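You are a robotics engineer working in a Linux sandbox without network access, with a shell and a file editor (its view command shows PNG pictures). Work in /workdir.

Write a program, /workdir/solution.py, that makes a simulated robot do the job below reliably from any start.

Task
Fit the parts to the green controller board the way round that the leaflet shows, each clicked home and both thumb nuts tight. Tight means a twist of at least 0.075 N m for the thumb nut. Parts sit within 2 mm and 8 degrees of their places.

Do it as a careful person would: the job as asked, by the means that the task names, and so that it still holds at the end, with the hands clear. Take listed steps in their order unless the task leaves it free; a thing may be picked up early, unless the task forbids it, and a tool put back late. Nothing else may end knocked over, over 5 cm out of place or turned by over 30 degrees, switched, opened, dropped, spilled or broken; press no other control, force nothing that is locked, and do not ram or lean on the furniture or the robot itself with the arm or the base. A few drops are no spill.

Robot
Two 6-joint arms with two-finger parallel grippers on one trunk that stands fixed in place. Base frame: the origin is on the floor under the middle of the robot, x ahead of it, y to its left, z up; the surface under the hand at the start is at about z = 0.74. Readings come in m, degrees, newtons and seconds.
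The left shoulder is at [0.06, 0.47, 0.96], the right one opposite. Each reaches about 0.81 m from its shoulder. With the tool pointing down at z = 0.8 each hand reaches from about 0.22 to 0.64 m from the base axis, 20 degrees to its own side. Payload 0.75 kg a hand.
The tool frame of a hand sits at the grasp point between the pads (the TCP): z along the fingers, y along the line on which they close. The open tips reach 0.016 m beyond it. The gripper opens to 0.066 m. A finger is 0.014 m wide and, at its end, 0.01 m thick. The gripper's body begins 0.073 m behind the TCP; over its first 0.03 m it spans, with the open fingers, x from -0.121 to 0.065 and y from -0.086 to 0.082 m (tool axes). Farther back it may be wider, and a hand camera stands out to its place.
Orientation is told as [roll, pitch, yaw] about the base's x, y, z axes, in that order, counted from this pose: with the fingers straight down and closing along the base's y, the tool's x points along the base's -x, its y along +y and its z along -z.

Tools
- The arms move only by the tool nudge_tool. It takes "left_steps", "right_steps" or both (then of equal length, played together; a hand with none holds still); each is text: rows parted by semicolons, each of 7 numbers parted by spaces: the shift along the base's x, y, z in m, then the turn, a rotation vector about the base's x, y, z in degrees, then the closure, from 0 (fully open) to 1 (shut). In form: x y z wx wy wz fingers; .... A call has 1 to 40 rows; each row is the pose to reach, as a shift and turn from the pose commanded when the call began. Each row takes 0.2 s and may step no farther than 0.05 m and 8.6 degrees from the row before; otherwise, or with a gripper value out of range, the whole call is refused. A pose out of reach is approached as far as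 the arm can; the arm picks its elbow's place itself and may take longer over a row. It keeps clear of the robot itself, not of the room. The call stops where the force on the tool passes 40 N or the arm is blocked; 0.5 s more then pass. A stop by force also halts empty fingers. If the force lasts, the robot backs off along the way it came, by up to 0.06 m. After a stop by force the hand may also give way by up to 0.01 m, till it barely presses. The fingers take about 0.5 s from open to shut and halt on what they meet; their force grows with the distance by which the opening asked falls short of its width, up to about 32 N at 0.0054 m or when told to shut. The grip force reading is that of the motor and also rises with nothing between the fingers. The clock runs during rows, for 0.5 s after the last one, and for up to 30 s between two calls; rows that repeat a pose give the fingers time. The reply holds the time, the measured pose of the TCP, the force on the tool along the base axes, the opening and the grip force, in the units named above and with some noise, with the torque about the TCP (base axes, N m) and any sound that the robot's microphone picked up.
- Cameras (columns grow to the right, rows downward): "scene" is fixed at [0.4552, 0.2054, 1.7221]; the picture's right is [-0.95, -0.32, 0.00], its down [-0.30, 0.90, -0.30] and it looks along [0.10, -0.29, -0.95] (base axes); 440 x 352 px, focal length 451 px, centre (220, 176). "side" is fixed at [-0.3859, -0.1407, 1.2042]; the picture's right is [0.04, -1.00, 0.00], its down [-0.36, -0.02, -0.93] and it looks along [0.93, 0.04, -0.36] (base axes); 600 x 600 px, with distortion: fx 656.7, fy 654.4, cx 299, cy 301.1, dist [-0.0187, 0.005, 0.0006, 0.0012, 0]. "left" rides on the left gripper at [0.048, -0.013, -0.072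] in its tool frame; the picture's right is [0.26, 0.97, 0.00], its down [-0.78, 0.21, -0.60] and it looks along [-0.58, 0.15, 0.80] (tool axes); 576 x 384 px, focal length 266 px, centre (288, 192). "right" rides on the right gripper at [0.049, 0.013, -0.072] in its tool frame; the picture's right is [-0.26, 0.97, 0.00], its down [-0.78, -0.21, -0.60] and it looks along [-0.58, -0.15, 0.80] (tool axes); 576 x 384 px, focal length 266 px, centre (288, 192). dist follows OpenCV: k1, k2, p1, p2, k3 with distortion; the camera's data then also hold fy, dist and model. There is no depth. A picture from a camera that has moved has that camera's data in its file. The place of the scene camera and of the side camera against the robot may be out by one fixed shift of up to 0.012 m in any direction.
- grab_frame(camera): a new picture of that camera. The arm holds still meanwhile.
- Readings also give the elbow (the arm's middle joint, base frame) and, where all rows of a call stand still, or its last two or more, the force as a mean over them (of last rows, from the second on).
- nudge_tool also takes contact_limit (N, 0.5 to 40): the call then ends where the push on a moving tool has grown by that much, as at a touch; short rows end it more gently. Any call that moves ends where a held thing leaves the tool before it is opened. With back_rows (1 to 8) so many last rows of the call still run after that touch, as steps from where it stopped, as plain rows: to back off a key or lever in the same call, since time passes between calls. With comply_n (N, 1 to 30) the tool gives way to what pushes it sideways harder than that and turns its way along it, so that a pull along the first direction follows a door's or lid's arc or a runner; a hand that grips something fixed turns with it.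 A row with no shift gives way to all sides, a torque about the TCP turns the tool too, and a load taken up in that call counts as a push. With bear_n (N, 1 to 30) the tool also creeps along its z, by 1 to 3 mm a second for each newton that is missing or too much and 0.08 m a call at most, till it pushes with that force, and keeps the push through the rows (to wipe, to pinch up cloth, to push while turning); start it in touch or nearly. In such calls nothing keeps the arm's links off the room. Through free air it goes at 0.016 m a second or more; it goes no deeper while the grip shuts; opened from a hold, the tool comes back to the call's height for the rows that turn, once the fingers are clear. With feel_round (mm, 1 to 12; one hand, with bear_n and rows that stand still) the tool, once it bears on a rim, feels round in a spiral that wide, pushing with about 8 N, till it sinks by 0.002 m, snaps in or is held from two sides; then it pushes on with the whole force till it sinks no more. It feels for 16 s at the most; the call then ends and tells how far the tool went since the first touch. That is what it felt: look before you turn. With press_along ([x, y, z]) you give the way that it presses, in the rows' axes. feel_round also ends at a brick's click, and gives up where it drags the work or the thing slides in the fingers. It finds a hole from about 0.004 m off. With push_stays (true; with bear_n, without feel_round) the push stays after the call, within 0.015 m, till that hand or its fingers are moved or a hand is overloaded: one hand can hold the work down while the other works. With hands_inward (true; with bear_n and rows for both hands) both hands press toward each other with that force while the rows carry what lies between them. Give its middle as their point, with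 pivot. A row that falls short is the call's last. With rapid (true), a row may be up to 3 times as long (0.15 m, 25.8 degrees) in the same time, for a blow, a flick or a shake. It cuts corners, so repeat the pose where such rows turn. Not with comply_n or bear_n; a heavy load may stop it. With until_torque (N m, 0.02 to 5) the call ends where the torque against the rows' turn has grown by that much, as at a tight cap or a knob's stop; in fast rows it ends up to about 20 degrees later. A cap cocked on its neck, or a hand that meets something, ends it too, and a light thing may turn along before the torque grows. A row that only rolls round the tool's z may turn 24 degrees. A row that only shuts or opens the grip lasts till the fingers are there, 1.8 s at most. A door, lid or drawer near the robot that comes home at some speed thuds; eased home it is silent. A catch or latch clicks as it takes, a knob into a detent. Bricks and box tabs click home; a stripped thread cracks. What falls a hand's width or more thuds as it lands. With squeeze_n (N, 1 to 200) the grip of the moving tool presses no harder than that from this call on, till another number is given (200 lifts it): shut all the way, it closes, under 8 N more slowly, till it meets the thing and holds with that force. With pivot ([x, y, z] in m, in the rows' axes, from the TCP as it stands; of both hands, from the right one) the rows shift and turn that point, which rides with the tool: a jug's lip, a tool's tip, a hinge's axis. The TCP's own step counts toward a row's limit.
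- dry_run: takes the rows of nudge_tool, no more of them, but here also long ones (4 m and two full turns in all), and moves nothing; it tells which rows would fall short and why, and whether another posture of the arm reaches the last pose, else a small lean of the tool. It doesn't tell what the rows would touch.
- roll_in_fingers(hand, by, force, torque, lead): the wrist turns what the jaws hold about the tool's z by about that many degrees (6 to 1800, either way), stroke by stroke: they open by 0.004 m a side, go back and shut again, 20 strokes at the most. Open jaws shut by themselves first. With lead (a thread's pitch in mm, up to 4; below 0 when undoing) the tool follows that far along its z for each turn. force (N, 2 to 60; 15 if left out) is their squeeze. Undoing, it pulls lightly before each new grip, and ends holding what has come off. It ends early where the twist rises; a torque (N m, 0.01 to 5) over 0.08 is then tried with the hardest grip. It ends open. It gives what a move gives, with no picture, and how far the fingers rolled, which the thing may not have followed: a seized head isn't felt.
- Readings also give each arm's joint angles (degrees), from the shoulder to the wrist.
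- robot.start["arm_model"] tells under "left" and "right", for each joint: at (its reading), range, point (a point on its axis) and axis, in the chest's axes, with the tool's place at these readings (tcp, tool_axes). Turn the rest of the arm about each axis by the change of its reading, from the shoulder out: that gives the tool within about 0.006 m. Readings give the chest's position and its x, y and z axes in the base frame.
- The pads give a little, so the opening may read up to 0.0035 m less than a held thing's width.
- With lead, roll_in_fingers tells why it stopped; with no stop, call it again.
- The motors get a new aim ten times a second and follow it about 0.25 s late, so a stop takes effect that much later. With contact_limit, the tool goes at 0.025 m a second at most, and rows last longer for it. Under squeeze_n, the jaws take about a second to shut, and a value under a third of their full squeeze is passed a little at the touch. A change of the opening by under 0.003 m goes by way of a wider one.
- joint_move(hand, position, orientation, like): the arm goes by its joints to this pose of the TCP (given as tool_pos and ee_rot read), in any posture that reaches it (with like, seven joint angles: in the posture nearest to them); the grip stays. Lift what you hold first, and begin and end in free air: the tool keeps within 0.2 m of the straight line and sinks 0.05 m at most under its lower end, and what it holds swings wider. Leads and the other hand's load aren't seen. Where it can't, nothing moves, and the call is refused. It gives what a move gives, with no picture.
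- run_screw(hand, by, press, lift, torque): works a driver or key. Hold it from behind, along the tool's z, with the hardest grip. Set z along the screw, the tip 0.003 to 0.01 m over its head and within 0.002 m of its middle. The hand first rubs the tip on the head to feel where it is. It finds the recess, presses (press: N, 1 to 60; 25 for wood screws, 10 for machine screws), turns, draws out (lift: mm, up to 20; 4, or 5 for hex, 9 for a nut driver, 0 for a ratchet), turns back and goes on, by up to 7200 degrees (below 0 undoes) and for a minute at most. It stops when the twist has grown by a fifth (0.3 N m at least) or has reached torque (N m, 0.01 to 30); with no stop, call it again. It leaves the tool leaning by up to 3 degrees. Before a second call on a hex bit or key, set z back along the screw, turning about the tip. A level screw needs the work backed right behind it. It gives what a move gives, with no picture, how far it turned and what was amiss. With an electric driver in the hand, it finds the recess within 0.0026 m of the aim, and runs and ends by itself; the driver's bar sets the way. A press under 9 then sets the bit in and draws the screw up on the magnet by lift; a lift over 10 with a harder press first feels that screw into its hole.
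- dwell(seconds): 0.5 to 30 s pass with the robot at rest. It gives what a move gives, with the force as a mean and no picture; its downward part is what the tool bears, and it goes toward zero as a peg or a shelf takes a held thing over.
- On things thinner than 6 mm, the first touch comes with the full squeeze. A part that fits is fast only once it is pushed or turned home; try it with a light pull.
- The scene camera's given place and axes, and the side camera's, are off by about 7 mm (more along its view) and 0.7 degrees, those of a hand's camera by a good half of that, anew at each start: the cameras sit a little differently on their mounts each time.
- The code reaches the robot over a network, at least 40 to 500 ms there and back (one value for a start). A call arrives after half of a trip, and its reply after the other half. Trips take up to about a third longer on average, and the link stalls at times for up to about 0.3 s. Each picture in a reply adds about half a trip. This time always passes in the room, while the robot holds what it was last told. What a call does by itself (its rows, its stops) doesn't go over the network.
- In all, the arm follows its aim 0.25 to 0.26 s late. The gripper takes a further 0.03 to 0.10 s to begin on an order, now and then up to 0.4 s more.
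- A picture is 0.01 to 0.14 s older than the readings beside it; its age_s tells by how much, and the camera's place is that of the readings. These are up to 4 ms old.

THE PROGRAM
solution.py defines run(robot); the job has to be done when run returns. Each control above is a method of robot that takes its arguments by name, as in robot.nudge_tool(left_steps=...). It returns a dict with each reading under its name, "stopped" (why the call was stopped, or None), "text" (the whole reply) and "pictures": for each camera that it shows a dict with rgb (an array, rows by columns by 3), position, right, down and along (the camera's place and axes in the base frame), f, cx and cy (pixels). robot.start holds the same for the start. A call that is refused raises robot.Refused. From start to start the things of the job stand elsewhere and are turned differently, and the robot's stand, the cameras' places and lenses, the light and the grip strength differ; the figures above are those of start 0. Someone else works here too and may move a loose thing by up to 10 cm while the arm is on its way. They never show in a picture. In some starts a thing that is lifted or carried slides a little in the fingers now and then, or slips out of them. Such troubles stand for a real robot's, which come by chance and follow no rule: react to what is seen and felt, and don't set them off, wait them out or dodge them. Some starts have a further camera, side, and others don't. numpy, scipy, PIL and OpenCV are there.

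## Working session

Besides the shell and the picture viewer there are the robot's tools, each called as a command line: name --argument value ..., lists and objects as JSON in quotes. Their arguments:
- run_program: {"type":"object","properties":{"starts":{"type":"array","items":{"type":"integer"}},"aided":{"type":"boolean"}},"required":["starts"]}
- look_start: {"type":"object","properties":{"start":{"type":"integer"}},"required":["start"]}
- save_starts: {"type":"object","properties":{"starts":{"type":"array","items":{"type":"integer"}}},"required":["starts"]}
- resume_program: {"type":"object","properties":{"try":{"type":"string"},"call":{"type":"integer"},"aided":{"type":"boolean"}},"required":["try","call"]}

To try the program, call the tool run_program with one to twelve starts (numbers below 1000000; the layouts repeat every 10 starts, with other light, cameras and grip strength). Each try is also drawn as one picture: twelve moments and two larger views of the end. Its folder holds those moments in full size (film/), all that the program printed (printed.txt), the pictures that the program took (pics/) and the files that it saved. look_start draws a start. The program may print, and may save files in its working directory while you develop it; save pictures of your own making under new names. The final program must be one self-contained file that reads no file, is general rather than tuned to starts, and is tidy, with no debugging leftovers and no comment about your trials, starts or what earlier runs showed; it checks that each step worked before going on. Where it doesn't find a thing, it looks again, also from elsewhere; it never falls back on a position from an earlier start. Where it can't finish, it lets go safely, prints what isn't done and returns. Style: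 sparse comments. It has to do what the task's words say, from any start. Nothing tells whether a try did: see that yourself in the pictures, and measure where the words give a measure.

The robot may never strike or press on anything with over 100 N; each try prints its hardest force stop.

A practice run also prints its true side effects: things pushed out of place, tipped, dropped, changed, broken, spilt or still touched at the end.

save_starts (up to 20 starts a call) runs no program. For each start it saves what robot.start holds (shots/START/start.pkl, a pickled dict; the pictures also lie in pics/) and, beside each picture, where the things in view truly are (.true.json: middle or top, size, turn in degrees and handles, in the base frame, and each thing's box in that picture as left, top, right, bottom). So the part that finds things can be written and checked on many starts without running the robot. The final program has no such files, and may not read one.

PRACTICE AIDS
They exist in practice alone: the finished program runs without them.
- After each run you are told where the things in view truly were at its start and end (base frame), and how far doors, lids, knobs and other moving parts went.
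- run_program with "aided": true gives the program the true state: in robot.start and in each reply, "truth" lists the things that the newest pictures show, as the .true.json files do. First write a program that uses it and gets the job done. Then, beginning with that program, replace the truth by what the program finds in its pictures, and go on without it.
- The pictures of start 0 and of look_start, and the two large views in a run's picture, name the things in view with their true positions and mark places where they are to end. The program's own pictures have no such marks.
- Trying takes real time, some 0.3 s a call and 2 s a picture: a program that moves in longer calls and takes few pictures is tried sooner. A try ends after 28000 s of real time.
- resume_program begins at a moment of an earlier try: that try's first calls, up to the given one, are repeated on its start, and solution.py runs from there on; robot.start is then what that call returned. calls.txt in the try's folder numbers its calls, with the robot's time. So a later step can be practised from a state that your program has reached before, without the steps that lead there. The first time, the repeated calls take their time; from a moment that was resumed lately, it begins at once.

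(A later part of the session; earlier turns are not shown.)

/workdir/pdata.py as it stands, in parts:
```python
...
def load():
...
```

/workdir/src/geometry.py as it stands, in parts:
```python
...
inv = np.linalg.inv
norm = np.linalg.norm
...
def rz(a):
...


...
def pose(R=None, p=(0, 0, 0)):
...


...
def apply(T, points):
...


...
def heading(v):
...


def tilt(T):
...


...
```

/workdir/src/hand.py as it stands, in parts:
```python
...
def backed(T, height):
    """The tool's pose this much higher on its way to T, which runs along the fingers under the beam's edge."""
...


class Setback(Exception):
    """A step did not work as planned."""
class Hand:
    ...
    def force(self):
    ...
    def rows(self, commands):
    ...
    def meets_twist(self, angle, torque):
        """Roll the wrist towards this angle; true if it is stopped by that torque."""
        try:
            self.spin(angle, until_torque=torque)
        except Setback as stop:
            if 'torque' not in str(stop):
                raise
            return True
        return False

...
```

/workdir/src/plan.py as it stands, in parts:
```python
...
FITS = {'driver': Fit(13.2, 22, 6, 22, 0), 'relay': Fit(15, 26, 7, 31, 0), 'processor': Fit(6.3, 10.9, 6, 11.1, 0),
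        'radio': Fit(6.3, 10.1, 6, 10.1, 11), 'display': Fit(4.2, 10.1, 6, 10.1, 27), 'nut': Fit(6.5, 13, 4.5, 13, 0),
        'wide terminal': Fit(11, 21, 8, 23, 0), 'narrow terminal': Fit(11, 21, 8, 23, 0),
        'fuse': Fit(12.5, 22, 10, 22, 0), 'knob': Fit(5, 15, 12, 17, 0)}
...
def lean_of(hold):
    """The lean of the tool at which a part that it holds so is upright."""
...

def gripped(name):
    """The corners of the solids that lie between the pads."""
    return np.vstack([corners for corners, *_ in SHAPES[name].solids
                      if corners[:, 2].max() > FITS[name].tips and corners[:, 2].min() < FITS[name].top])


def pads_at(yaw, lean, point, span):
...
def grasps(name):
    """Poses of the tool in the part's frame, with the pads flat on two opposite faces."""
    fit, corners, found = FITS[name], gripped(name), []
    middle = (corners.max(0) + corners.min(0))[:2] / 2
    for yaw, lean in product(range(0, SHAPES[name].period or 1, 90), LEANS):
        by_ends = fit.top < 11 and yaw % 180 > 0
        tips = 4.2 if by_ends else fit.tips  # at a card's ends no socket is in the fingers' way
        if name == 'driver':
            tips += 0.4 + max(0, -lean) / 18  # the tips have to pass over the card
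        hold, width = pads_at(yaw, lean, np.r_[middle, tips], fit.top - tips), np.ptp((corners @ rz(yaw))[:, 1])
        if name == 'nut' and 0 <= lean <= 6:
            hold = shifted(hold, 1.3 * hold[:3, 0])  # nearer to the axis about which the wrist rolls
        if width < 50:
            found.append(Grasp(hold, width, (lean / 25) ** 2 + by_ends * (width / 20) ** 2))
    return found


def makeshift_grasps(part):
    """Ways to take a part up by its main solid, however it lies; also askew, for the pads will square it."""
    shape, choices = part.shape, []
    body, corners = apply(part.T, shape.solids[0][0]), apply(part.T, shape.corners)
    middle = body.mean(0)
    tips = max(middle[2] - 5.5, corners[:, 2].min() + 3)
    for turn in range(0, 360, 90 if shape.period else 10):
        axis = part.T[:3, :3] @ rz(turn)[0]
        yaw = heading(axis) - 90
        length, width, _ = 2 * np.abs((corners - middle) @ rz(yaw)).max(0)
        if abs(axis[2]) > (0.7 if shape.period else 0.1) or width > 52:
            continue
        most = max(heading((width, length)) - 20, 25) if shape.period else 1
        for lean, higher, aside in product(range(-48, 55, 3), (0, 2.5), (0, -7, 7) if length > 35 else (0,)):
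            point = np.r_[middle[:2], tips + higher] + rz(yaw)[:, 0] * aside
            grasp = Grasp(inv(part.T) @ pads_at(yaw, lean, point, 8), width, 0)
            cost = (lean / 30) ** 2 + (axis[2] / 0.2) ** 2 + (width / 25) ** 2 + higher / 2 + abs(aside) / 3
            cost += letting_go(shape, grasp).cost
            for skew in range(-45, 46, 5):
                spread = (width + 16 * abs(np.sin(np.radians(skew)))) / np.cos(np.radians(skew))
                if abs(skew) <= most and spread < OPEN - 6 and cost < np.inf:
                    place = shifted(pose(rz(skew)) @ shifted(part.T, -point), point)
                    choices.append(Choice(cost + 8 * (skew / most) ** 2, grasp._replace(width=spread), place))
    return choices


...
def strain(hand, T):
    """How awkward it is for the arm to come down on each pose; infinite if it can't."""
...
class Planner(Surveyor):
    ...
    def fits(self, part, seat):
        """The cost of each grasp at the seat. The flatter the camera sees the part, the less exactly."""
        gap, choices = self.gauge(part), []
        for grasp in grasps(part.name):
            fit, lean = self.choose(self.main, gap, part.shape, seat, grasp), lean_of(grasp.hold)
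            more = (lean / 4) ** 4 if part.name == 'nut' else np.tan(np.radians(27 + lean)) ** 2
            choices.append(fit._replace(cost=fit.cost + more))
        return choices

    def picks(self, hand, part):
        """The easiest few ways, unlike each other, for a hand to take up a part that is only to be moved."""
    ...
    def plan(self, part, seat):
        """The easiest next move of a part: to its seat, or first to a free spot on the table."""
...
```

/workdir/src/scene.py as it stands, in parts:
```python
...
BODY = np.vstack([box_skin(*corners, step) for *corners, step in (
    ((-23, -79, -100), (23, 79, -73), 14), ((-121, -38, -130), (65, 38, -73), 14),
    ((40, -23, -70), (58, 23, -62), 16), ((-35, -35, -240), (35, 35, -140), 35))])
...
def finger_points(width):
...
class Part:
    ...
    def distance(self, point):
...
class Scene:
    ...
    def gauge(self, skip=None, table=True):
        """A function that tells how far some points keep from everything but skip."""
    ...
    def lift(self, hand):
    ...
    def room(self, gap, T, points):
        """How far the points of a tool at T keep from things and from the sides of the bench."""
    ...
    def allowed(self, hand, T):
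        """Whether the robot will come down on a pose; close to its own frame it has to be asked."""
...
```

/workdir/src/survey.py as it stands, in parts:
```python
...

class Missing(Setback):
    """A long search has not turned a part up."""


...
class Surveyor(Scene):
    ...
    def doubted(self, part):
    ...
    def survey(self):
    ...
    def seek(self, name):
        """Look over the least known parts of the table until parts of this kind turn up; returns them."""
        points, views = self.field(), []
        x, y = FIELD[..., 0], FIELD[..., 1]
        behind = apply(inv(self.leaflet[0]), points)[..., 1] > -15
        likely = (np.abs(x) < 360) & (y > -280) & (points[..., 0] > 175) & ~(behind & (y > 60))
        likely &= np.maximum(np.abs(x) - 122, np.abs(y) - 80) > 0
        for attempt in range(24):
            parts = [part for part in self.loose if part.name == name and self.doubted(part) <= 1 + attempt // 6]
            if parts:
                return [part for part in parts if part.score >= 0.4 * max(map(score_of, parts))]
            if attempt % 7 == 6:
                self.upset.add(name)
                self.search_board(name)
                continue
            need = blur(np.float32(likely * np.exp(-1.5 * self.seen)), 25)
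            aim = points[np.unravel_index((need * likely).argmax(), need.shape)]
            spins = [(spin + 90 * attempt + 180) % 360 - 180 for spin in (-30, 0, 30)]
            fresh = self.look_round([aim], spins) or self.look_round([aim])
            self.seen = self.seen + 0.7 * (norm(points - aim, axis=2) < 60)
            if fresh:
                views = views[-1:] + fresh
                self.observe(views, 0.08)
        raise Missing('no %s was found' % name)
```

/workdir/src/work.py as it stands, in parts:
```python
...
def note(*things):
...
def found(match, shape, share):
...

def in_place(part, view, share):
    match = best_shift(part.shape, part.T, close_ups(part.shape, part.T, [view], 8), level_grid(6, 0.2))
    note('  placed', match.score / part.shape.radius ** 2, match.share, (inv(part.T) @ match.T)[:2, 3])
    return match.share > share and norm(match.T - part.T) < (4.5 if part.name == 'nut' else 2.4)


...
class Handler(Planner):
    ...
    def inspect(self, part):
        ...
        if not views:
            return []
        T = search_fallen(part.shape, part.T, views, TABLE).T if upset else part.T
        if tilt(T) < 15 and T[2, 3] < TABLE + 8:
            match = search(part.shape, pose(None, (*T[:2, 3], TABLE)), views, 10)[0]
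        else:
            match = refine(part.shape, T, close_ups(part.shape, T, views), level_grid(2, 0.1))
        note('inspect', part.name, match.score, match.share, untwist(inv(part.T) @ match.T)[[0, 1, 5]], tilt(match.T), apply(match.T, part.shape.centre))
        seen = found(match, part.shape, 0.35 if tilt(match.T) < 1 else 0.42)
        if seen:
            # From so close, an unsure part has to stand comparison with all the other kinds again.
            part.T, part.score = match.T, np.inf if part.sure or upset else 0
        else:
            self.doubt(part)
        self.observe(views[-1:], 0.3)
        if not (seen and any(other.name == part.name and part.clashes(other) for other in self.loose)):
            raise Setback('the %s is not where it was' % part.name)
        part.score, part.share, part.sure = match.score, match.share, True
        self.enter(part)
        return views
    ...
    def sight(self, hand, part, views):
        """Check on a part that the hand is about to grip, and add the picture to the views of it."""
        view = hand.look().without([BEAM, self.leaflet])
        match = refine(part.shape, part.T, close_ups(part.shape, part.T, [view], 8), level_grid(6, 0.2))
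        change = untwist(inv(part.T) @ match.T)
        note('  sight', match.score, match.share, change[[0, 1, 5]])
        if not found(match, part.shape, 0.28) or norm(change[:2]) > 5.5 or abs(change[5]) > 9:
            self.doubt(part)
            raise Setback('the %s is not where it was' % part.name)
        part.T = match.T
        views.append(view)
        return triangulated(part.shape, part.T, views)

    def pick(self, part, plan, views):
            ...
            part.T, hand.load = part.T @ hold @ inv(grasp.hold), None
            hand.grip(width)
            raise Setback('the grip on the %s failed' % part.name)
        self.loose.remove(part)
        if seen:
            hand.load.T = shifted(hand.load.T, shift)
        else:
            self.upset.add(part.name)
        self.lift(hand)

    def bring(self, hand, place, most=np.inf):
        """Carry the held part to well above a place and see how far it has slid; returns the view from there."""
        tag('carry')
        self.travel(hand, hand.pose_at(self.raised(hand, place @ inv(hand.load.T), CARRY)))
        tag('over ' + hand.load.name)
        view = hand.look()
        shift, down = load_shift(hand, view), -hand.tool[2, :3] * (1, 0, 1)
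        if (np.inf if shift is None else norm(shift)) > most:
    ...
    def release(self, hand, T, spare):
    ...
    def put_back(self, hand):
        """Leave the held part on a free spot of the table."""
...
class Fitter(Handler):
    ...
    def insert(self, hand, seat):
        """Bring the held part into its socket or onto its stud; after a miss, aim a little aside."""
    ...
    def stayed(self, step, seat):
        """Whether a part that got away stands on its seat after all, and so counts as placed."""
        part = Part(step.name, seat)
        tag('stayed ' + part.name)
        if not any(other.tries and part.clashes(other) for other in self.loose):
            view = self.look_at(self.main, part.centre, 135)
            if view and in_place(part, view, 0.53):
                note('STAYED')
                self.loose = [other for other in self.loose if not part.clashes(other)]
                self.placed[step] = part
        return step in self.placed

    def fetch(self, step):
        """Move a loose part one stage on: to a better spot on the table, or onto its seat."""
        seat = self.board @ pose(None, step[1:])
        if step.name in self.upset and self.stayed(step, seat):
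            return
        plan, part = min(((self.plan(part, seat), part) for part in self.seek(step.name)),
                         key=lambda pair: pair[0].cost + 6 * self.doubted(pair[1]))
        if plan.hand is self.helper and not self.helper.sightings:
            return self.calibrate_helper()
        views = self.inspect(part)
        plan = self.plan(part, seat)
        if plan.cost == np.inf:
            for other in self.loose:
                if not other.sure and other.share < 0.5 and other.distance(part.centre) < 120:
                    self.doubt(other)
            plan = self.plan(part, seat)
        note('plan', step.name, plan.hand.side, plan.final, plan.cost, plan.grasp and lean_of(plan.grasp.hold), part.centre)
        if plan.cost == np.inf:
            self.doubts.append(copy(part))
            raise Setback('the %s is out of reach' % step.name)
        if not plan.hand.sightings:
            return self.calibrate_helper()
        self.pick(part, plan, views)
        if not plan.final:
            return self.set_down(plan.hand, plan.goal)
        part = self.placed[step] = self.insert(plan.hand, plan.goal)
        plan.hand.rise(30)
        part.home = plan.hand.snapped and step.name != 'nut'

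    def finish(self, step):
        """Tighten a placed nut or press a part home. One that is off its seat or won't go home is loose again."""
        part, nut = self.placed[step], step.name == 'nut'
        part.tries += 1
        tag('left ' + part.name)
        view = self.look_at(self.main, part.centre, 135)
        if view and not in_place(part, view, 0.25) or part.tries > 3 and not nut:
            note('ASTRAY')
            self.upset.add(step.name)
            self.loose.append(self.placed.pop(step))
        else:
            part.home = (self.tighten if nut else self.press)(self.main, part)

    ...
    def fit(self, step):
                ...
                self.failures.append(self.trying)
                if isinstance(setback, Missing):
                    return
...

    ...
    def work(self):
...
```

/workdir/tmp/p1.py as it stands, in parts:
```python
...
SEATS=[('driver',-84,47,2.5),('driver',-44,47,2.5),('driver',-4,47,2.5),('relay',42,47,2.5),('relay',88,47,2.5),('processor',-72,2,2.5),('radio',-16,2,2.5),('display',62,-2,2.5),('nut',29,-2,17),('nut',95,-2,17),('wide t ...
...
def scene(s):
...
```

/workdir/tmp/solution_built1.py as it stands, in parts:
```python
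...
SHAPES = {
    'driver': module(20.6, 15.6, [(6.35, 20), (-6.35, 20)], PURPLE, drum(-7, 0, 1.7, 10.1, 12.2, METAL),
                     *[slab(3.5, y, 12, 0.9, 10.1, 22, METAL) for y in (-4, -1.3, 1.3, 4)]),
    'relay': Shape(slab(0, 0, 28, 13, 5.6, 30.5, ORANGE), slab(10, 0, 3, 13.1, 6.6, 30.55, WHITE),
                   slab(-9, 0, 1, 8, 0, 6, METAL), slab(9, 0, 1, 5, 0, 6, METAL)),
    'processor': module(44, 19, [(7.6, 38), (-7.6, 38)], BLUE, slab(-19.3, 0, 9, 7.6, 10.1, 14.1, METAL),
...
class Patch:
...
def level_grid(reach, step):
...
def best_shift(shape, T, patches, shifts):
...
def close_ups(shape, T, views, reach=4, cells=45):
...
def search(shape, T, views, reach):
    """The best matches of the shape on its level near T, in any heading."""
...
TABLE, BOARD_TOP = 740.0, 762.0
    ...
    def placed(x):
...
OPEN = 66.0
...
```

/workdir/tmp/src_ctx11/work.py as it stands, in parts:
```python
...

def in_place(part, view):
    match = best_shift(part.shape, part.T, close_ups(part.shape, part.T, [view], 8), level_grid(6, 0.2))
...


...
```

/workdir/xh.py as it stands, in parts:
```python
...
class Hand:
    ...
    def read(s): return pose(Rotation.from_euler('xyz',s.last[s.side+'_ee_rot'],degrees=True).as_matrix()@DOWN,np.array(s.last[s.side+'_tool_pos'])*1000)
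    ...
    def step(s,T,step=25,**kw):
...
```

```bash
cd /workdir && cp -r src tmp/src_ctx12 && python - <<'E'
import glob,re,numpy as np,collections
good=collections.defaultdict(list); bad=collections.defaultdict(list)
for f in glob.glob('runs/03[2-8]*/notes.txt'):
    L=open(f).read().split('\n'); name=None
    for i,l in enumerate(L):
        m=re.search(r'STEP \d+ (.*)',l)
        if m: name=m.group(1)
        m=re.search(r'placed (\S+) (\S+) \[(\S+) (\S+)\]',l)
        if m:
            v=tuple(map(float,m.groups())); nxt=L[i+1]
            if 'STAYED' in nxt: print('STAYED',f,name,v)
            (good if 'press' in nxt or 'strokes' in nxt else bad)[name].append(v)
for n in good:
    g=np.array(good[n]); print(n,len(g),'score',np.percentile(g[:,0],[0,5,25,50]).round(2),'share',np.percentile(g[:,1],[0,5,25,50]).round(2))
for n in bad:
    g=np.array(bad[n]); print('bad',n,len(g),'score',np.percentile(g[:,0],[50,90,100]).round(2),'share',np.percentile(g[:,1],[50,90,100]).round(2))
E
python -c "
import pickle
s=pickle.load(open('shots/0/start.pkl','rb'))
for j in s['arm_model']['right']['joints'] if 'joints' in s['arm_model']['right'] else s['arm_model']['right'].items(): print(j)
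"; cat build.py
```

```text
STAYED runs/038_start216/notes.txt processor (1.0, 0.65, -0.1, 0.4)
STAYED runs/038_start218/notes.txt driver (-0.17, 0.56, 0.3, -1.4)
STAYED runs/038_start243/notes.txt nut (1.34, 0.74, 0.1, 1.3)
nut 92 score [0.4  0.6  1.04 1.28] share [0.55 0.58 0.62 0.67]
narrow terminal 3 score [0.61 0.63 0.73 0.85] share [0.52 0.54 0.6  0.68]
processor 19 score [0.68 0.74 0.96 1.  ] share [0.59 0.59 0.62 0.67]
radio 18 score [0.54 0.58 0.85 0.9 ] share [0.56 0.62 0.64 0.67]
wide terminal 6 score [0.6  0.66 0.84 0.87] share [0.64 0.65 0.7  0.73]
fuse 2 score [1.19 1.19 1.2  1.21] share [0.83 0.83 0.84 0.86]
knob 3 score [0.16 0.16 0.16 0.16] share [0.67 0.67 0.68 0.7 ]
driver 3 score [-0.19 -0.12  0.14  0.47] share [0.53 0.55 0.64 0.76]
bad processor 1 score [1. 1. 1.] share [0.65 0.65 0.65]
bad nut 17 score [0.08 0.17 1.34] share [0.28 0.33 0.74]
bad narrow terminal 1 score [0.46 0.46 0.46] share [0.12 0.12 0.12]
bad display 1 score [0.04 0.04 0.04] share [0.4 0.4 0.4]
bad relay 5 score [-0.32  0.48  0.97] share [0.36 0.63 0.69]
bad knob 38 score [-0.    0.01  0.14] share [0.24 0.29 0.64]
bad driver 37 score [-0.42 -0.22 -0.17] share [0.3  0.5  0.56]
('at', [34.07, 0.18, 0.0, 98.9, 0.02, 81.43, 33.9])
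('range', [[-175.0, 175.0], [-104.0, 70.0], [0.0, 0.0], [2.0, 178.0], [-175.0, 175.0], [-105.0, 126.0], [-175.0, 175.0]])
('point', [[0.06, -0.47, -0.048], [0.06, -0.47, 0.0], [0.06, -0.47, 0.0], [0.1101, -0.4361, 0.2998], [0.2737, -0.3255, 0.2682], [0.3555, -0.2702, 0.2525], [0.3547, -0.2707, 0.1477]])
('axis', [[0.0, 0.0, 1.0], [-0.5601, 0.8284, 0.0], [0.0, 0.0, 0.0], [-0.5601, 0.8284, 0.0], [0.818, 0.5531, -0.1578], [-0.5601, 0.8284, 0.0003], [-0.0076, -0.0047, -1.0]])
('slides', [False, False, False, False, False, False, False])
('tcp', [0.3541, -0.2711, 0.0527])
('tool_axes', [[-1.0, -0.002, 0.0068], [-0.0021, 1.0, -0.0047], [-0.0068, -0.0047, -1.0]])
"""joins src/*.py into one self-contained program: build.py OUT"""
import ast,re,sys
ORDER='geometry shapes view match board hand scene survey plan work'.split()
parts=[]
for m in ORDER:
    s=open(f'/workdir/src/{m}.py').read()
    s=re.sub(r'^from (%s) import \*\n+'%'|'.join(ORDER),'',s)
    parts.append(s.strip('\n'))
src='\n\n\n'.join(parts)+'\n'
src=re.sub(r'def (note|tag)\(.*\):\n    pass\n\n\n','',src)
lines=src.split('\n'); edits=[]
for node in ast.walk(ast.parse(src)):
    if isinstance(node,ast.Expr) and isinstance(node.value,ast.Call) and getattr(node.value.func,'id','') in('note','tag'):
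        acts=[c for a in node.value.args for c in ast.walk(a) if isinstance(c,ast.Call) and getattr(c.func,'attr','') in('descend','look','grip','line')]
        edits.append((node.lineno-1,node.end_lineno,[' '*node.col_offset+ast.get_source_segment(src,c) for c in acts]))
for a,b,new in sorted(edits,reverse=True): lines[a:b]=new
src='\n'.join(lines)
tree=ast.parse(src)
for h in [n for n in ast.walk(tree) if isinstance(n,ast.ExceptHandler) and n.name]:
    if not any(isinstance(x,ast.Name) and x.id==h.name for b in h.body for x in ast.walk(b)):
        lines[h.lineno-1]=lines[h.lineno-1].replace(' as '+h.name,'')
src='\n'.join(lines); tree=ast.parse(src)
used={n.id for n in ast.walk(tree) if isinstance(n,ast.Name) and isinstance(n.ctx,ast.Load)}|{n.attr for n in ast.walk(tree) if isinstance(n,ast.Attribute) and isinstance(n.ctx,ast.Load)}
for n in ast.walk(tree):
    names=[n.name] if isinstance(n,(ast.FunctionDef,ast.ClassDef)) else [a.asname or a.name for a in n.names] if isinstance(n,(ast.Import,ast.ImportFrom)) else [n.id] if isinstance(n,ast.Name) and isinstance(n.ctx,ast.Store) else [n.attr] if isinstance(n,ast.Attribute) and isinstance(n.ctx,ast.Store) else []
    for x in names:
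        if x not in used and x not in('run','_','__init__'): print('unused',x,n.lineno)
for i,l in enumerate(src.split('\n')):
    if len(l)>120: print('long',i+1,len(l))
open(sys.argv[1],'w').write(src); print(len(src.split('\n')),'lines')
```

```bash
cd /workdir && python - <<'E'
import re
def sub(path, old, new):
    s=open(path).read(); assert s.count(old)==1,(path,old,s.count(old)); open(path,'w').write(s.replace(old,new))
sub('src/plan.py','''def gripped(name):
    """The corners of the solids that lie between the pads."""
    return np.vstack([corners for corners, *_ in SHAPES[name].solids
                      if corners[:, 2].max() > FITS[name].tips and corners[:, 2].min() < FITS[name].top])
''','''def gripped(name):
    """The corners of the solids that lie between the pads, and their middle as seen from above."""
    corners = np.vstack([corners for corners, *_ in SHAPES[name].solids
                         if corners[:, 2].max() > FITS[name].tips and corners[:, 2].min() < FITS[name].top])
    return corners, (corners.max(0) + corners.min(0))[:2] / 2
''')
sub('src/plan.py','''    fit, corners, found = FITS[name], gripped(name), []
    middle = (corners.max(0) + corners.min(0))[:2] / 2
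''','''    fit, (corners, middle), found = FITS[name], gripped(name), []
''')
sub('src/plan.py','''    """Ways to take a part up by its main solid, however it lies; also askew, for the pads will square it."""''',
'''    """Ways to take a part up however it lies; also askew, for the pads will square it."""''')
sub('src/plan.py','''    for turn in range(0, 360, 90 if shape.period else 10):
        axis = part.T''','''    levels = [(np.r_[middle[:2], tips + higher], higher / 2) for higher in (0, 2.5)]
    if not part.fallen and FITS[part.name].top > 11:
        levels.append((apply(part.T, (*gripped(part.name)[1], FITS[part.name].top - 5.5)), 6))
    for turn in range(0, 360, 90 if shape.period else 10):
        axis = part.T''')
sub('src/plan.py','''        for lean, higher, aside in product(range(-48, 55, 3), (0, 2.5), (0, -7, 7) if length > 35 else (0,)):
            point = np.r_[middle[:2], tips + higher] + rz(yaw)[:, 0] * aside
''','''        for lean, (point, toll), aside in product(range(-48, 55, 3), levels, (0, -7, 7) if length > 35 else (0,)):
            point = point + rz(yaw)[:, 0] * aside
''')
sub('src/plan.py','''(width / 25) ** 2 + higher / 2 + abs(aside) / 3''','''(width / 25) ** 2 + toll + abs(aside) / 3''')
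E
python tmp/q1.py; cat > tmp/p3.py <<'E'
import sys; sys.path.insert(0,'/workdir'); sys.path.insert(0,'/workdir/tmp')
from p2 import *
cases=[(9,'driver',671,-109,68),(9,'nut',655,-67,38),(9,'knob',641,-51,129),(6,'display',628,55,47),(9,'driver',674,-106,-37),(0,'display',224,-233,95),(3,'knob',198,-310,80),(0,'wide terminal',202,-187,59),(1,'nut',193,-194,0),(3,'fuse',200,-127,90),(0,'display',221,-305,72),(1,'radio',202,-353,175)]
for s,name,x,y,yaw in cases:
    S=scene(s); P=Part(name,pose(rz(yaw),(x,y,TABLE))); S.loose=[P]
    for n,*p in SEATS:
        if n==name: seat=S.board@pose(None,p); break
        S.placed[len(S.placed)]=Part(n,S.board@pose(None,p))
    t0=time.time(); pl=S.plan(P,seat); print(s,name,x,y,yaw,'->',pl.hand.side,pl.final,round(pl.cost,1),pl.grasp and round(lean_of(pl.grasp.hold)),'%.1fs'%(time.time()-t0),flush=True)
    if pl.cost==np.inf:
      for hand in S.hands:
        ch=makeshift_grasps(P); tools=np.array([c.place@c.grasp.hold for c in ch]); st=strain(hand,tools); ok=np.where(st<np.inf)[0]
        gap=S.gauge(P); rows=[]
        for i in ok[::max(1,len(ok)//400)]:
            T=tools[i]; f=min(S.room(gap,U,finger_points(min(round(ch[i].grasp.width)+8,OPEN))) for U in (T,backed(T,15))); b=min(S.room(gap,U,BODY) for U in (T,backed(T,15),backed(T,35)))
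            rows.append((min(f-1,b-4),f,b,st[i],ch[i].cost,lean_of(ch[i].grasp.hold),heading(T[:3,1])-90,ch[i].grasp.width,S.allowed(hand,T)))
        print('   ',hand.side,len(ok),[np.round(r,1).tolist() for r in sorted(rows,reverse=True)[:2]], len(S.picks(hand,P)))
E
python tmp/p3.py
```

```text
[0.689, -0.097, 0.751] -3.0
[('display', array([ 168., -273.,  748.])), ('display', array([ 164., -368.,  748.])), ('relay', array([ 174., -169.,  755.])), ('driver', array([686., -99., 751.]))]
((np.float64(-150.0), 0, 0), (np.float64(300.0), 100, 300)) [ -0.  137.3 -22. ]
left 5040 0 0
right 5040 23 23
[ 5.4 16.4  9.4  1.3 13.6 48.  22.  24.7]
[-0.1 16.3  3.9  1.3 12.2 51.  17.  22.4]
[-0.1 16.3  3.9  2.1 13.9 51.  22.  24.7]
[-1.  16.4  3.   1.5 15.6 48.  27.  27.3]
[-2.9 16.3  1.1  0.9 11.3 54.  12.  20.4]
[-3.3 16.3  0.7  1.9 12.6 54.  17.  22.4]
(np.float64(22.921659791691123),)
left 5040 0 0
right 5040 23 23
[ 5.4 16.4  9.4  1.3 13.6 48.  22.  24.7]
[-0.1 16.3  3.9  1.3 12.2 51.  17.  22.4]
[-0.1 16.3  3.9  2.1 13.9 51.  22.  24.7]
[-1.  16.4  3.   1.5 15.6 48.  27.  27.3]
[-2.9 16.3  1.1  0.9 11.3 54.  12.  20.4]
[-3.3 16.3  0.7  1.9 12.6 54.  17.  22.4]
(np.float64(22.921659791691123),)
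9 driver 671 -109 68 -> right False 17.8 39 1.5s
9 nut 655 -67 38 -> right False inf None 4.8s
    left 0 [] 0
    right 70 [[-1.0, 4.7, 3.0, 0.5, 8.7, 45.0, 18.0, 16.9, 1.0], [-2.8, 3.3, 1.2, 0.5, 4.0, 45.0, 18.0, 16.9, 1.0]] 0
9 knob 641 -51 129 -> right False inf None 4.7s
    left 0 [] 0
    right 81 [[-8.7, 6.4, -4.7, 0.5, 9.3, 48.0, 59.0, 21.9, 1.0], [-9.4, 9.4, -5.4, 0.8, 8.7, 42.0, 49.0, 21.9, 1.0]] 0
6 display 628 55 47 -> right False inf None 1.2s
    left 0 [] 0
    right 0 [] 0
9 driver 674 -106 -37 -> right False 16.4 42 1.1s
0 display 224 -233 95 -> right False inf None 3.4s
    left 196 [[-4.7, 6.1, -0.7, 0.2, 9.5, 54.0, -100.0, 39.5, 0.0], [-4.7, 3.6, -0.7, 0.2, 8.2, 54.0, -100.0, 39.5, 0.0]] 0
    right 4941 [[5.3, 6.3, 17.7, 0.0, 9.3, -18.0, -45.0, 57.8, 0.0], [5.3, 6.3, 21.4, 0.0, 11.7, -21.0, -45.0, 57.8, 0.0]] 0
3 knob 198 -310 80 -> right False inf None 6.3s
    left 0 [] 0
    right 2374 [[8.5, 9.5, 13.5, 0.0, 7.4, -24.0, 10.0, 21.9, 0.0], [8.5, 9.5, 26.4, 0.0, 7.8, -30.0, 0.0, 21.9, 0.0]] 0
0 wide terminal 202 -187 59 -> right False 15.7 -24 3.1s
1 nut 193 -194 0 -> right True 33221.8 54 6.4s
3 fuse 200 -127 90 -> right True 1.6 -24 0.1s
0 display 221 -305 72 -> right False inf None 2.7s
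    left 0 [] 0
    right 3632 [[5.3, 6.3, 10.5, 0.0, 10.0, -12.0, 37.0, 52.7, 0.0], [5.3, 6.3, 11.9, 0.0, 6.6, -15.0, 42.0, 48.5, 0.0]] 0
1 radio 202 -353 175 -> right False 14.5 -36 3.1s
```

```bash
cd /workdir && cat > tmp/ed.py <<'E'
def sub(path, old, new):
    s=open(path).read(); assert s.count(old)==1,(path,old,s.count(old)); open(path,'w').write(s.replace(old,new))
E
python - <<'E'
import sys; sys.path.insert(0,'tmp')
from ed import sub
W='src/work.py'
sub(W,'''def in_place(part, view, share):
    match = best_shift(part.shape, part.T, close_ups(part.shape, part.T, [view], 8), level_grid(6, 0.2))
    note('  placed', match.score / part.shape.radius ** 2, match.share, (inv(part.T) @ match.T)[:2, 3])
    return match.share > share and norm(match.T - part.T) < (4.5 if part.name == 'nut' else 2.4)
''','''def in_place(part, view, plainly=False):
    match = best_shift(part.shape, part.T, close_ups(part.shape, part.T, [view], 8), level_grid(6, 0.2))
    note('  placed', match.score / part.shape.radius ** 2, match.share, (inv(part.T) @ match.T)[:2, 3])
    seen = found(match, part.shape, 0.5) if plainly else match.share > 0.25
    return seen and norm(match.T - part.T) < (4.5 if part.name == 'nut' else 2.4)
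''')
sub(W,'in_place(part, view, 0.53)','in_place(part, view, plainly=True)')
sub(W,'in_place(part, view, 0.25)','in_place(part, view)')
sub(W,'''        if not found(match, part.shape, 0.28) or norm(change[:2]) > 5.5 or abs(change[5]) > 9:
''','''        faint = match.share > 0.2 and norm(change[:2]) < 1
        if not (faint or found(match, part.shape, 0.28)) or norm(change[:2]) > 5.5 or abs(change[5]) > 9:
''')
sub(W,'''        seen = found(match, part.shape, 0.35 if tilt(match.T) < 1 else 0.42)
        if seen:
''','''        seen = found(match, part.shape, 0.35 if tilt(match.T) < 1 else 0.42)
        seen = seen and all(other.distance(apply(match.T, part.shape.centre)) > 2 for other in self.fitted)
        if seen:
''')
sub(W,'''            self.doubts.append(copy(part))
            raise Setback('the %s is out of reach' % step.name)
''','''            plain = Part(part.name, part.T, part.score, part.share).sure and self.doubted(part)
            self.doubts.append(copy(part))
            raise (Deadlock if plain else Setback)('the %s is out of reach' % step.name)
''')
sub(W,'isinstance(setback, Missing)','isinstance(setback, Deadlock)')
sub('src/survey.py','''class Missing(Setback):
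    """A long search has not turned a part up."""
''','''class Deadlock(Setback):
    """A step can't go on as things stand, and has to wait for the others."""
''')
sub('src/survey.py',"raise Missing(","raise Deadlock(")
sub(W,'''        self.lift(hand)
        if hand.load and hand.width > 6:
            self.put_back(hand)
''','''        try:
            self.lift(hand)
        except Setback:
            if hand.load and hand.force[2] < -15:  # it is caught, and is not to be pulled at
                self.loose.append(self.release(hand, hand.tool @ hand.load.T, 9))
            raise
        if hand.load and hand.width > 6:
            self.put_back(hand)
''')
sub('src/plan.py','''            more = (lean / 4) ** 4 if part.name == 'nut' else np.tan(np.radians(27 + lean)) ** 2
''','''            more = np.tan(np.radians(27 + lean)) ** 2
            if part.name == 'nut':
                more = (lean / 4) ** 4 if abs(lean) < 13 else np.inf
''')
E
python tmp/cl.py 038_start216 1611 1626; python tmp/cl.py 038_start216 1650 1664
```

```text
1611 shut nut nudge 3 [ 529.2 -131.2  789.2] q [ 50.4  59.7  57.9 -51.5  70.7 -70.5] F [-10.7, -14.3, 4.8] w 0.013 
1613 shut nut nudge 5 [ 529.2 -131.3  789.5] q [ 50.2  59.5  58.  -51.   70.5 -71.3] F [-4.0, -6.7, -1.0] w 0.013 stops so far: 1, the hardest at 40 N | stopped in row 4 (right hand): 
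1614 shut nut joint 1 [ 529.4 -131.3  789.4] q [ 50.2  59.5  57.9 -50.9  70.6 -71.2] F [0.5, -0.6, 5.3] w 0.013 stops so far: 1, the hardest at 40 N
1615 free nudge 3 [ 529.4 -131.3  789.3] q [ 50.2  59.5  57.9 -50.9  70.6 -71.2] F [-0.4, -0.2, 6.7] w 0.0129 stops so far: 1, the hardest at 40 N
1616 free nudge 5 [ 529.  -131.5  789.8] q [ 50.2  59.4  57.9 -50.7  70.6 -71.6] F [-3.8, -6.2, -1.1] w 0.013 stops so far: 2, the hardest at 40 N | stopped in row 4 (right hand): 
1617 free joint 1 [ 529.2 -131.5  789.7] q [ 50.2  59.4  58.  -50.7  70.5 -71.4] F [-0.4, -0.8, 6.1] w 0.0129 stops so far: 2, the hardest at 40 N
1618 free nudge 3 [ 529.3 -131.4  789.6] q [ 50.2  59.4  57.9 -50.7  70.5 -71.4] F [-0.1, -0.6, 6.5] w 0.0129 stops so far: 2, the hardest at 40 N
1619 free nudge 5 [ 529.1 -131.5  789.9] q [ 50.1  59.2  58.1 -50.6  70.4 -71.3] F [-3.1, -7.7, -2.9] w 0.0129 stops so far: 3, the hardest at 40 N | stopped in row 4 (right hand): 
1620 free joint 1 [ 529.3 -131.5  789.8] q [ 50.1  59.3  58.  -50.5  70.4 -71. ] F [-1.3, -2.0, 6.4] w 0.0129 stops so far: 3, the hardest at 40 N
1621 free nudge 3 [ 529.3 -131.5  789.7] q [ 50.1  59.3  58.1 -50.6  70.3 -71. ] F [-2.7, -3.2, 7.5] w 0.0129 stops so far: 3, the hardest at 40 N
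1622 free nudge 5 [ 529.1 -131.6  790.1] q [ 50.1  59.1  58.2 -50.4  70.3 -71.1] F [-3.6, -6.8, -2.3] w 0.0129 stops so far: 4, the hardest at 40 N | stopped in row 4 (right hand): 
1623 free joint 1 [ 529.3 -131.6  789.9] q [ 50.1  59.2  58.1 -50.4  70.3 -70.7] F [-2.1, -2.1, 6.5] w 0.0129 stops so far: 4, the hardest at 40 N
1624 free nudge 3 [ 529.4 -131.6  789.9] q [ 50.1  59.2  58.2 -50.5  70.2 -70.7] F [-3.6, -1.8, 7.3] w 0.0129 stops so far: 4, the hardest at 40 N
1625 free nudge 5 [ 529.1 -131.8  790.1] q [ 50.   59.   58.3 -50.2  70.2 -70.7] F [-5.0, -7.7, -1.4] w 0.0129 stops so far: 5, the hardest at 40 N | stopped in row 4 (right hand): 
1626 free joint 1 [ 529.4 -131.8  789.9] q [ 50.   59.1  58.2 -50.2  70.1 -70.4] F [-0.7, -1.4, 6.2] w 0.0131 stops so far: 5, the hardest at 40 N
1650 free joint 1 [ 529.8 -132.5  792.5] q [ 49.5  58.3  58.4 -48.3  69.6 -71.2] F [0.2, -0.1, 6.3] w 0.0128 stops so far: 13, the hardest at 40 N
1651 free nudge 3 [ 529.8 -132.5  792.4] q [ 49.5  58.3  58.4 -48.4  69.6 -71.1] F [-1.0, -0.2, 7.3] w 0.0128 stops so far: 13, the hardest at 40 N
1652 free nudge 5 [ 529.3 -132.8  793.3] q [ 49.4  58.1  58.4 -48.   69.8 -71.9] F [-3.6, -5.9, -0.3] w 0.0134 stops so far: 14, the hardest at 40 N | stopped in row 5 (right hand):
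1653 free joint 1 [ 529.6 -132.6  793.3] q [ 49.4  58.1  58.5 -48.1  69.6 -71.5] F [-2.0, -1.9, 6.0] w 0.013 stops so far: 14, the hardest at 40 N
1654 free nudge 3 [ 529.7 -132.5  793.2] q [ 49.4  58.2  58.4 -48.2  69.7 -71.4] F [-3.3, -2.8, 7.3] w 0.013 stops so far: 14, the hardest at 40 N
1655 free nudge 5 [ 528.3 -133.8  841.7] q [ 49.4  53.   58.5 -46.6  73.4 -75.7] F [8.2, 8.2, -6.2] w 0.0129 heard: pop | stops so far: 14, the hardest at 40 N
1658 carry nudge 24 [395.6 -23.9 841.6] q [ 71.5  54.9  66.6 -66.3  78.6 119.1] F [2.0, 3.4, 2.9] w 0.0129 stops so far: 14, the hardest at 40 N
1660 over nut nudge 4 [395.2 -23.8 796.8] q [ 71.5  60.7  64.6 -66.9  77.3 122.8] F [0.4, 2.4, 3.7] w 0.0129 stops so far: 14, the hardest at 40 N
1661 over nut nudge 3 [395.8 -24.  787.2] q [ 71.5  61.8  64.6 -67.8  76.6 123.6] F [-3.0, -7.8, 5.0] w 0.0129 stops so far: 14, the hardest at 40 N
1662 over nut nudge 3 [395.1 -25.7 778.7] q [ 71.5  62.9  64.3 -67.8  76.6 123.7] F [-6.0, -17.1, 6.8] w 0.0129 stops so far: 14, the hardest at 40 N
1663 over nut nudge 3 [395.2 -24.6 774.8] q [ 71.5  63.4  64.  -67.8  76.2 124.2] F [-5.1, -14.8, 7.3] w 0.0129 stops so far: 14, the hardest at 40 N
1664 over nut nudge 3 [395.2 -24.  772.3] q [ 71.5  63.9  63.5 -67.8  76.2 124.2] F [-5.8, -17.5, 7.5] w 0.0129 stops so far: 14, the hardest at 40 N
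```

```bash
cd /workdir && python - <<'E'
import sys; sys.path.insert(0,'tmp')
from ed import sub
W='src/work.py'
sub(W,'''        except Setback:
            if hand.load and hand.force[2] < -15:  # it is caught, and is not to be pulled at
''','''        except Setback as stop:
            if hand.load and 'force' in str(stop):  # it is caught, and is not to be pulled at
''')
E
grep -h "SETBACK" runs/03[2-8]*/notes.txt | cut -d' ' -f3- | sed 's/[0-9]\+/N/g' | cut -c1-110 | sort | uniq -c | sort -rn | head -40; grep -n "LOST" runs/03[2-8]*/notes.txt
```

```text
     58 the driver is not where it was
     56 the nut is not where it was
     50 the knob is not where it was
     36 the narrow terminal is not where it was
     18 the driver is out of reach
     15 the arm stopped short: stopped in row N (right hand): the force on the tool passed its limit at N N (the readi
     10 the nut is out of place in the fingers
      8 the relay is not where it was
      8 the grip on the driver failed
      8 the display is not where it was
      7 the wide terminal is not where it was
      7 the arm stopped short: stopped in row N (right hand): the held thing left the tool; the commanded pose is now 
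      6 the fuse is not where it was
      6 the display is out of reach
      4 the nut is out of reach
      3 the processor is not where it was
      3 the fingers did not get round the driver
      3 no narrow terminal was found
      2 the arm stopped short: stopped in row N (left hand): the held thing left the tool; the commanded pose is now t
      1 the relay did not go in
      1 the radio did not go in
      1 the narrow terminal is out of reach
      1 the narrow terminal is out of place in the fingers
      1 the knob is out of reach
      1 the grip on the knob failed
      1 the fingers did not get round the wide terminal
      1 the fingers did not get round the radio
      1 the fingers did not get round the narrow terminal
      1 the fingers did not get round the knob
      1 the fingers did not get round the fuse
      1 the fingers did not get round the display
      1 no nut was found
      1 no driver was found
runs/033_start103/notes.txt:112:376 LOST
runs/034_start106/notes.txt:201:578 LOST
runs/034_start116/notes.txt:205:628 LOST
runs/038_start216/notes.txt:125:378 LOST
runs/038_start216/notes.txt:251:764 LOST
runs/038_start243/notes.txt:222:688 LOST
```

```bash
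cd /workdir && cat tmp/solution_203.py
```

```text
import sys,os; sys.path.insert(0,'/workdir')
from rig import *
import work
class Quit(BaseException): pass
def run(robot):
    start=int(os.getcwd().split('start')[-1])
    subset=[3,4,13] if start%10==3 else [7,8,9]
    fetch=work.Fitter.fetch
    def f(S,step):
        try: return fetch(S,step)
        except work.Setback as e:
            if 'reach' in str(e):
                checkpoint(S,S.main.robot,'reach'); raise Quit()
            raise
    work.Fitter.fetch=f
    try: drive(robot,work,subset)
    except Quit: print('quit')
```

```bash
cd /workdir; for r in runs/038_start{211,212,214,219,226,236}; do echo "== $r $(tail -1 $r/notes.txt)"; grep -B1 "SETBACK\|MISS\|ASTRAY" $r/notes.txt | grep -v '^--' | cut -c1-130; done; echo; grep -B2 "SETBACK\|MISS\|ASTRAY" runs/038_start243/notes.txt | head -30 | cut -c1-140;  grep -B2 "SETBACK\|MISS\|ASTRAY" runs/038_start253/notes.txt | head -14 | cut -c1-140
```

```text
== runs/038_start211 1044 END 1656 88
736     pull 3.57 -6.20
736 MISS
750     pull 3.50 -7.10
750 MISS
989 inspect knob -21 0.07 [-5.6 -0.5 0.6] 0.00 [317.1 -193.5 748.5]
989 SETBACK the knob is not where it was
== runs/038_start212 917 END 1360 95
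312 inspect processor -191 -0.02 [-19.9 20.5 136.3] 0.00 [437.5 11.5 747.0]
312 SETBACK the processor is not where it was
== runs/038_start214 884 END 1326 71
== runs/038_start219 941 END 1796 88
93 inspect driver -3.66 0.03 [29.7 8.2 130.9] 0.00 [419.5 -86.7 751.0]
93 SETBACK the driver is not where it was
== runs/038_start226 1089 END 1734 109
1027 inspect fuse 7.10 0.07 [-6.2 14.7 -134.4] 0.00 [317.5 -382.7 751.0]
1027 SETBACK the fuse is not where it was
== runs/038_start236 1075 END 2026 121
1009 inspect fuse 7.07 0.06 [-7.2 -7.3 37.6] 0.00 [323.0 -372.8 751.0]
1009 SETBACK the fuse is not where it was

150   set down [0.6 -0.6 0.4]
160 inspect driver -44 0.09 [18.5 19.1 162.4] 0.00 [405.3 44.4 751.0]
160 SETBACK the driver is not where it was
--
331     0 [-1.6 0.7 6.1] 15 False
332     5 [-2.0 1.1 5.4] 18 False
332 MISS
--
680   board 17 [0.2 -0.8 -0.4 -0.1 -0.2 0.1]
684   over [0.2 -0.0 -0.4] (0, 0)
686 SETBACK the arm stopped short: stopped in row 3 (right hand): the held thing left the tool; the commanded pose is now the measured one
--
923 plan knob right True 2.16 -30 [205.5 -127.0 748.5]
928   sight 8.81 0.35 [-0.2 -0.2 0.0]
928 SETBACK the knob is not where it was
956 inspect knob -1.51 0.25 [3.4 7.3 0.0] 0.00 [232.4 -82.7 748.5]
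956 SETBACK the knob is not where it was
--
976 plan knob right True 2.76 -24 [189.9 -244.5 748.5]
981   sight -8.46 0.12 [3.4 6.0 0.0]
981 SETBACK the knob is not where it was
1011 inspect knob -9.45 0.13 [-10.4 6.9 0.0] 0.00 [209.4 -258.8 748.5]
1011 SETBACK the knob is not where it was
--
1067   down [0.6 1.0 -0.4] -0.05
1068   sight 11 0.37 [0.4 -0.4 0.0]
1068 SETBACK the knob is not where it was
1074   placed -0.00 0.25 [5.8 1.1]
1123 inspect knob -24 0.03 [51.2 -4.9 -62.1] 78 [272.2 -113.2 762.5]
1123 SETBACK the knob is not where it was
892 plan knob right True 1.71 -18 [203.5 -128.0 748.5]
897   sight 9.35 0.34 [-0.2 0.0 0.0]
897 SETBACK the knob is not where it was
--
944 plan knob right True 3.19 -30 [203.4 -128.0 748.5]
949   sight 7.80 0.33 [0.2 -0.2 0.0]
949 SETBACK the knob is not where it was
955   placed -0.01 0.22 [-3.4 -2.0]
983 inspect knob 12 0.35 [-5.7 12.4 -4.1] 69 [186.9 -170.7 753.2]
983 SETBACK the knob is not where it was
987   placed -0.01 0.23 [-0.9 3.1]
1017 inspect knob 15 0.36 [8.6 -4.7 -3.0] 75 [188.9 -296.8 752.8]
1017 SETBACK the knob is not where it was
1021   placed -0.03 0.18 [4.4 -2.6]
```

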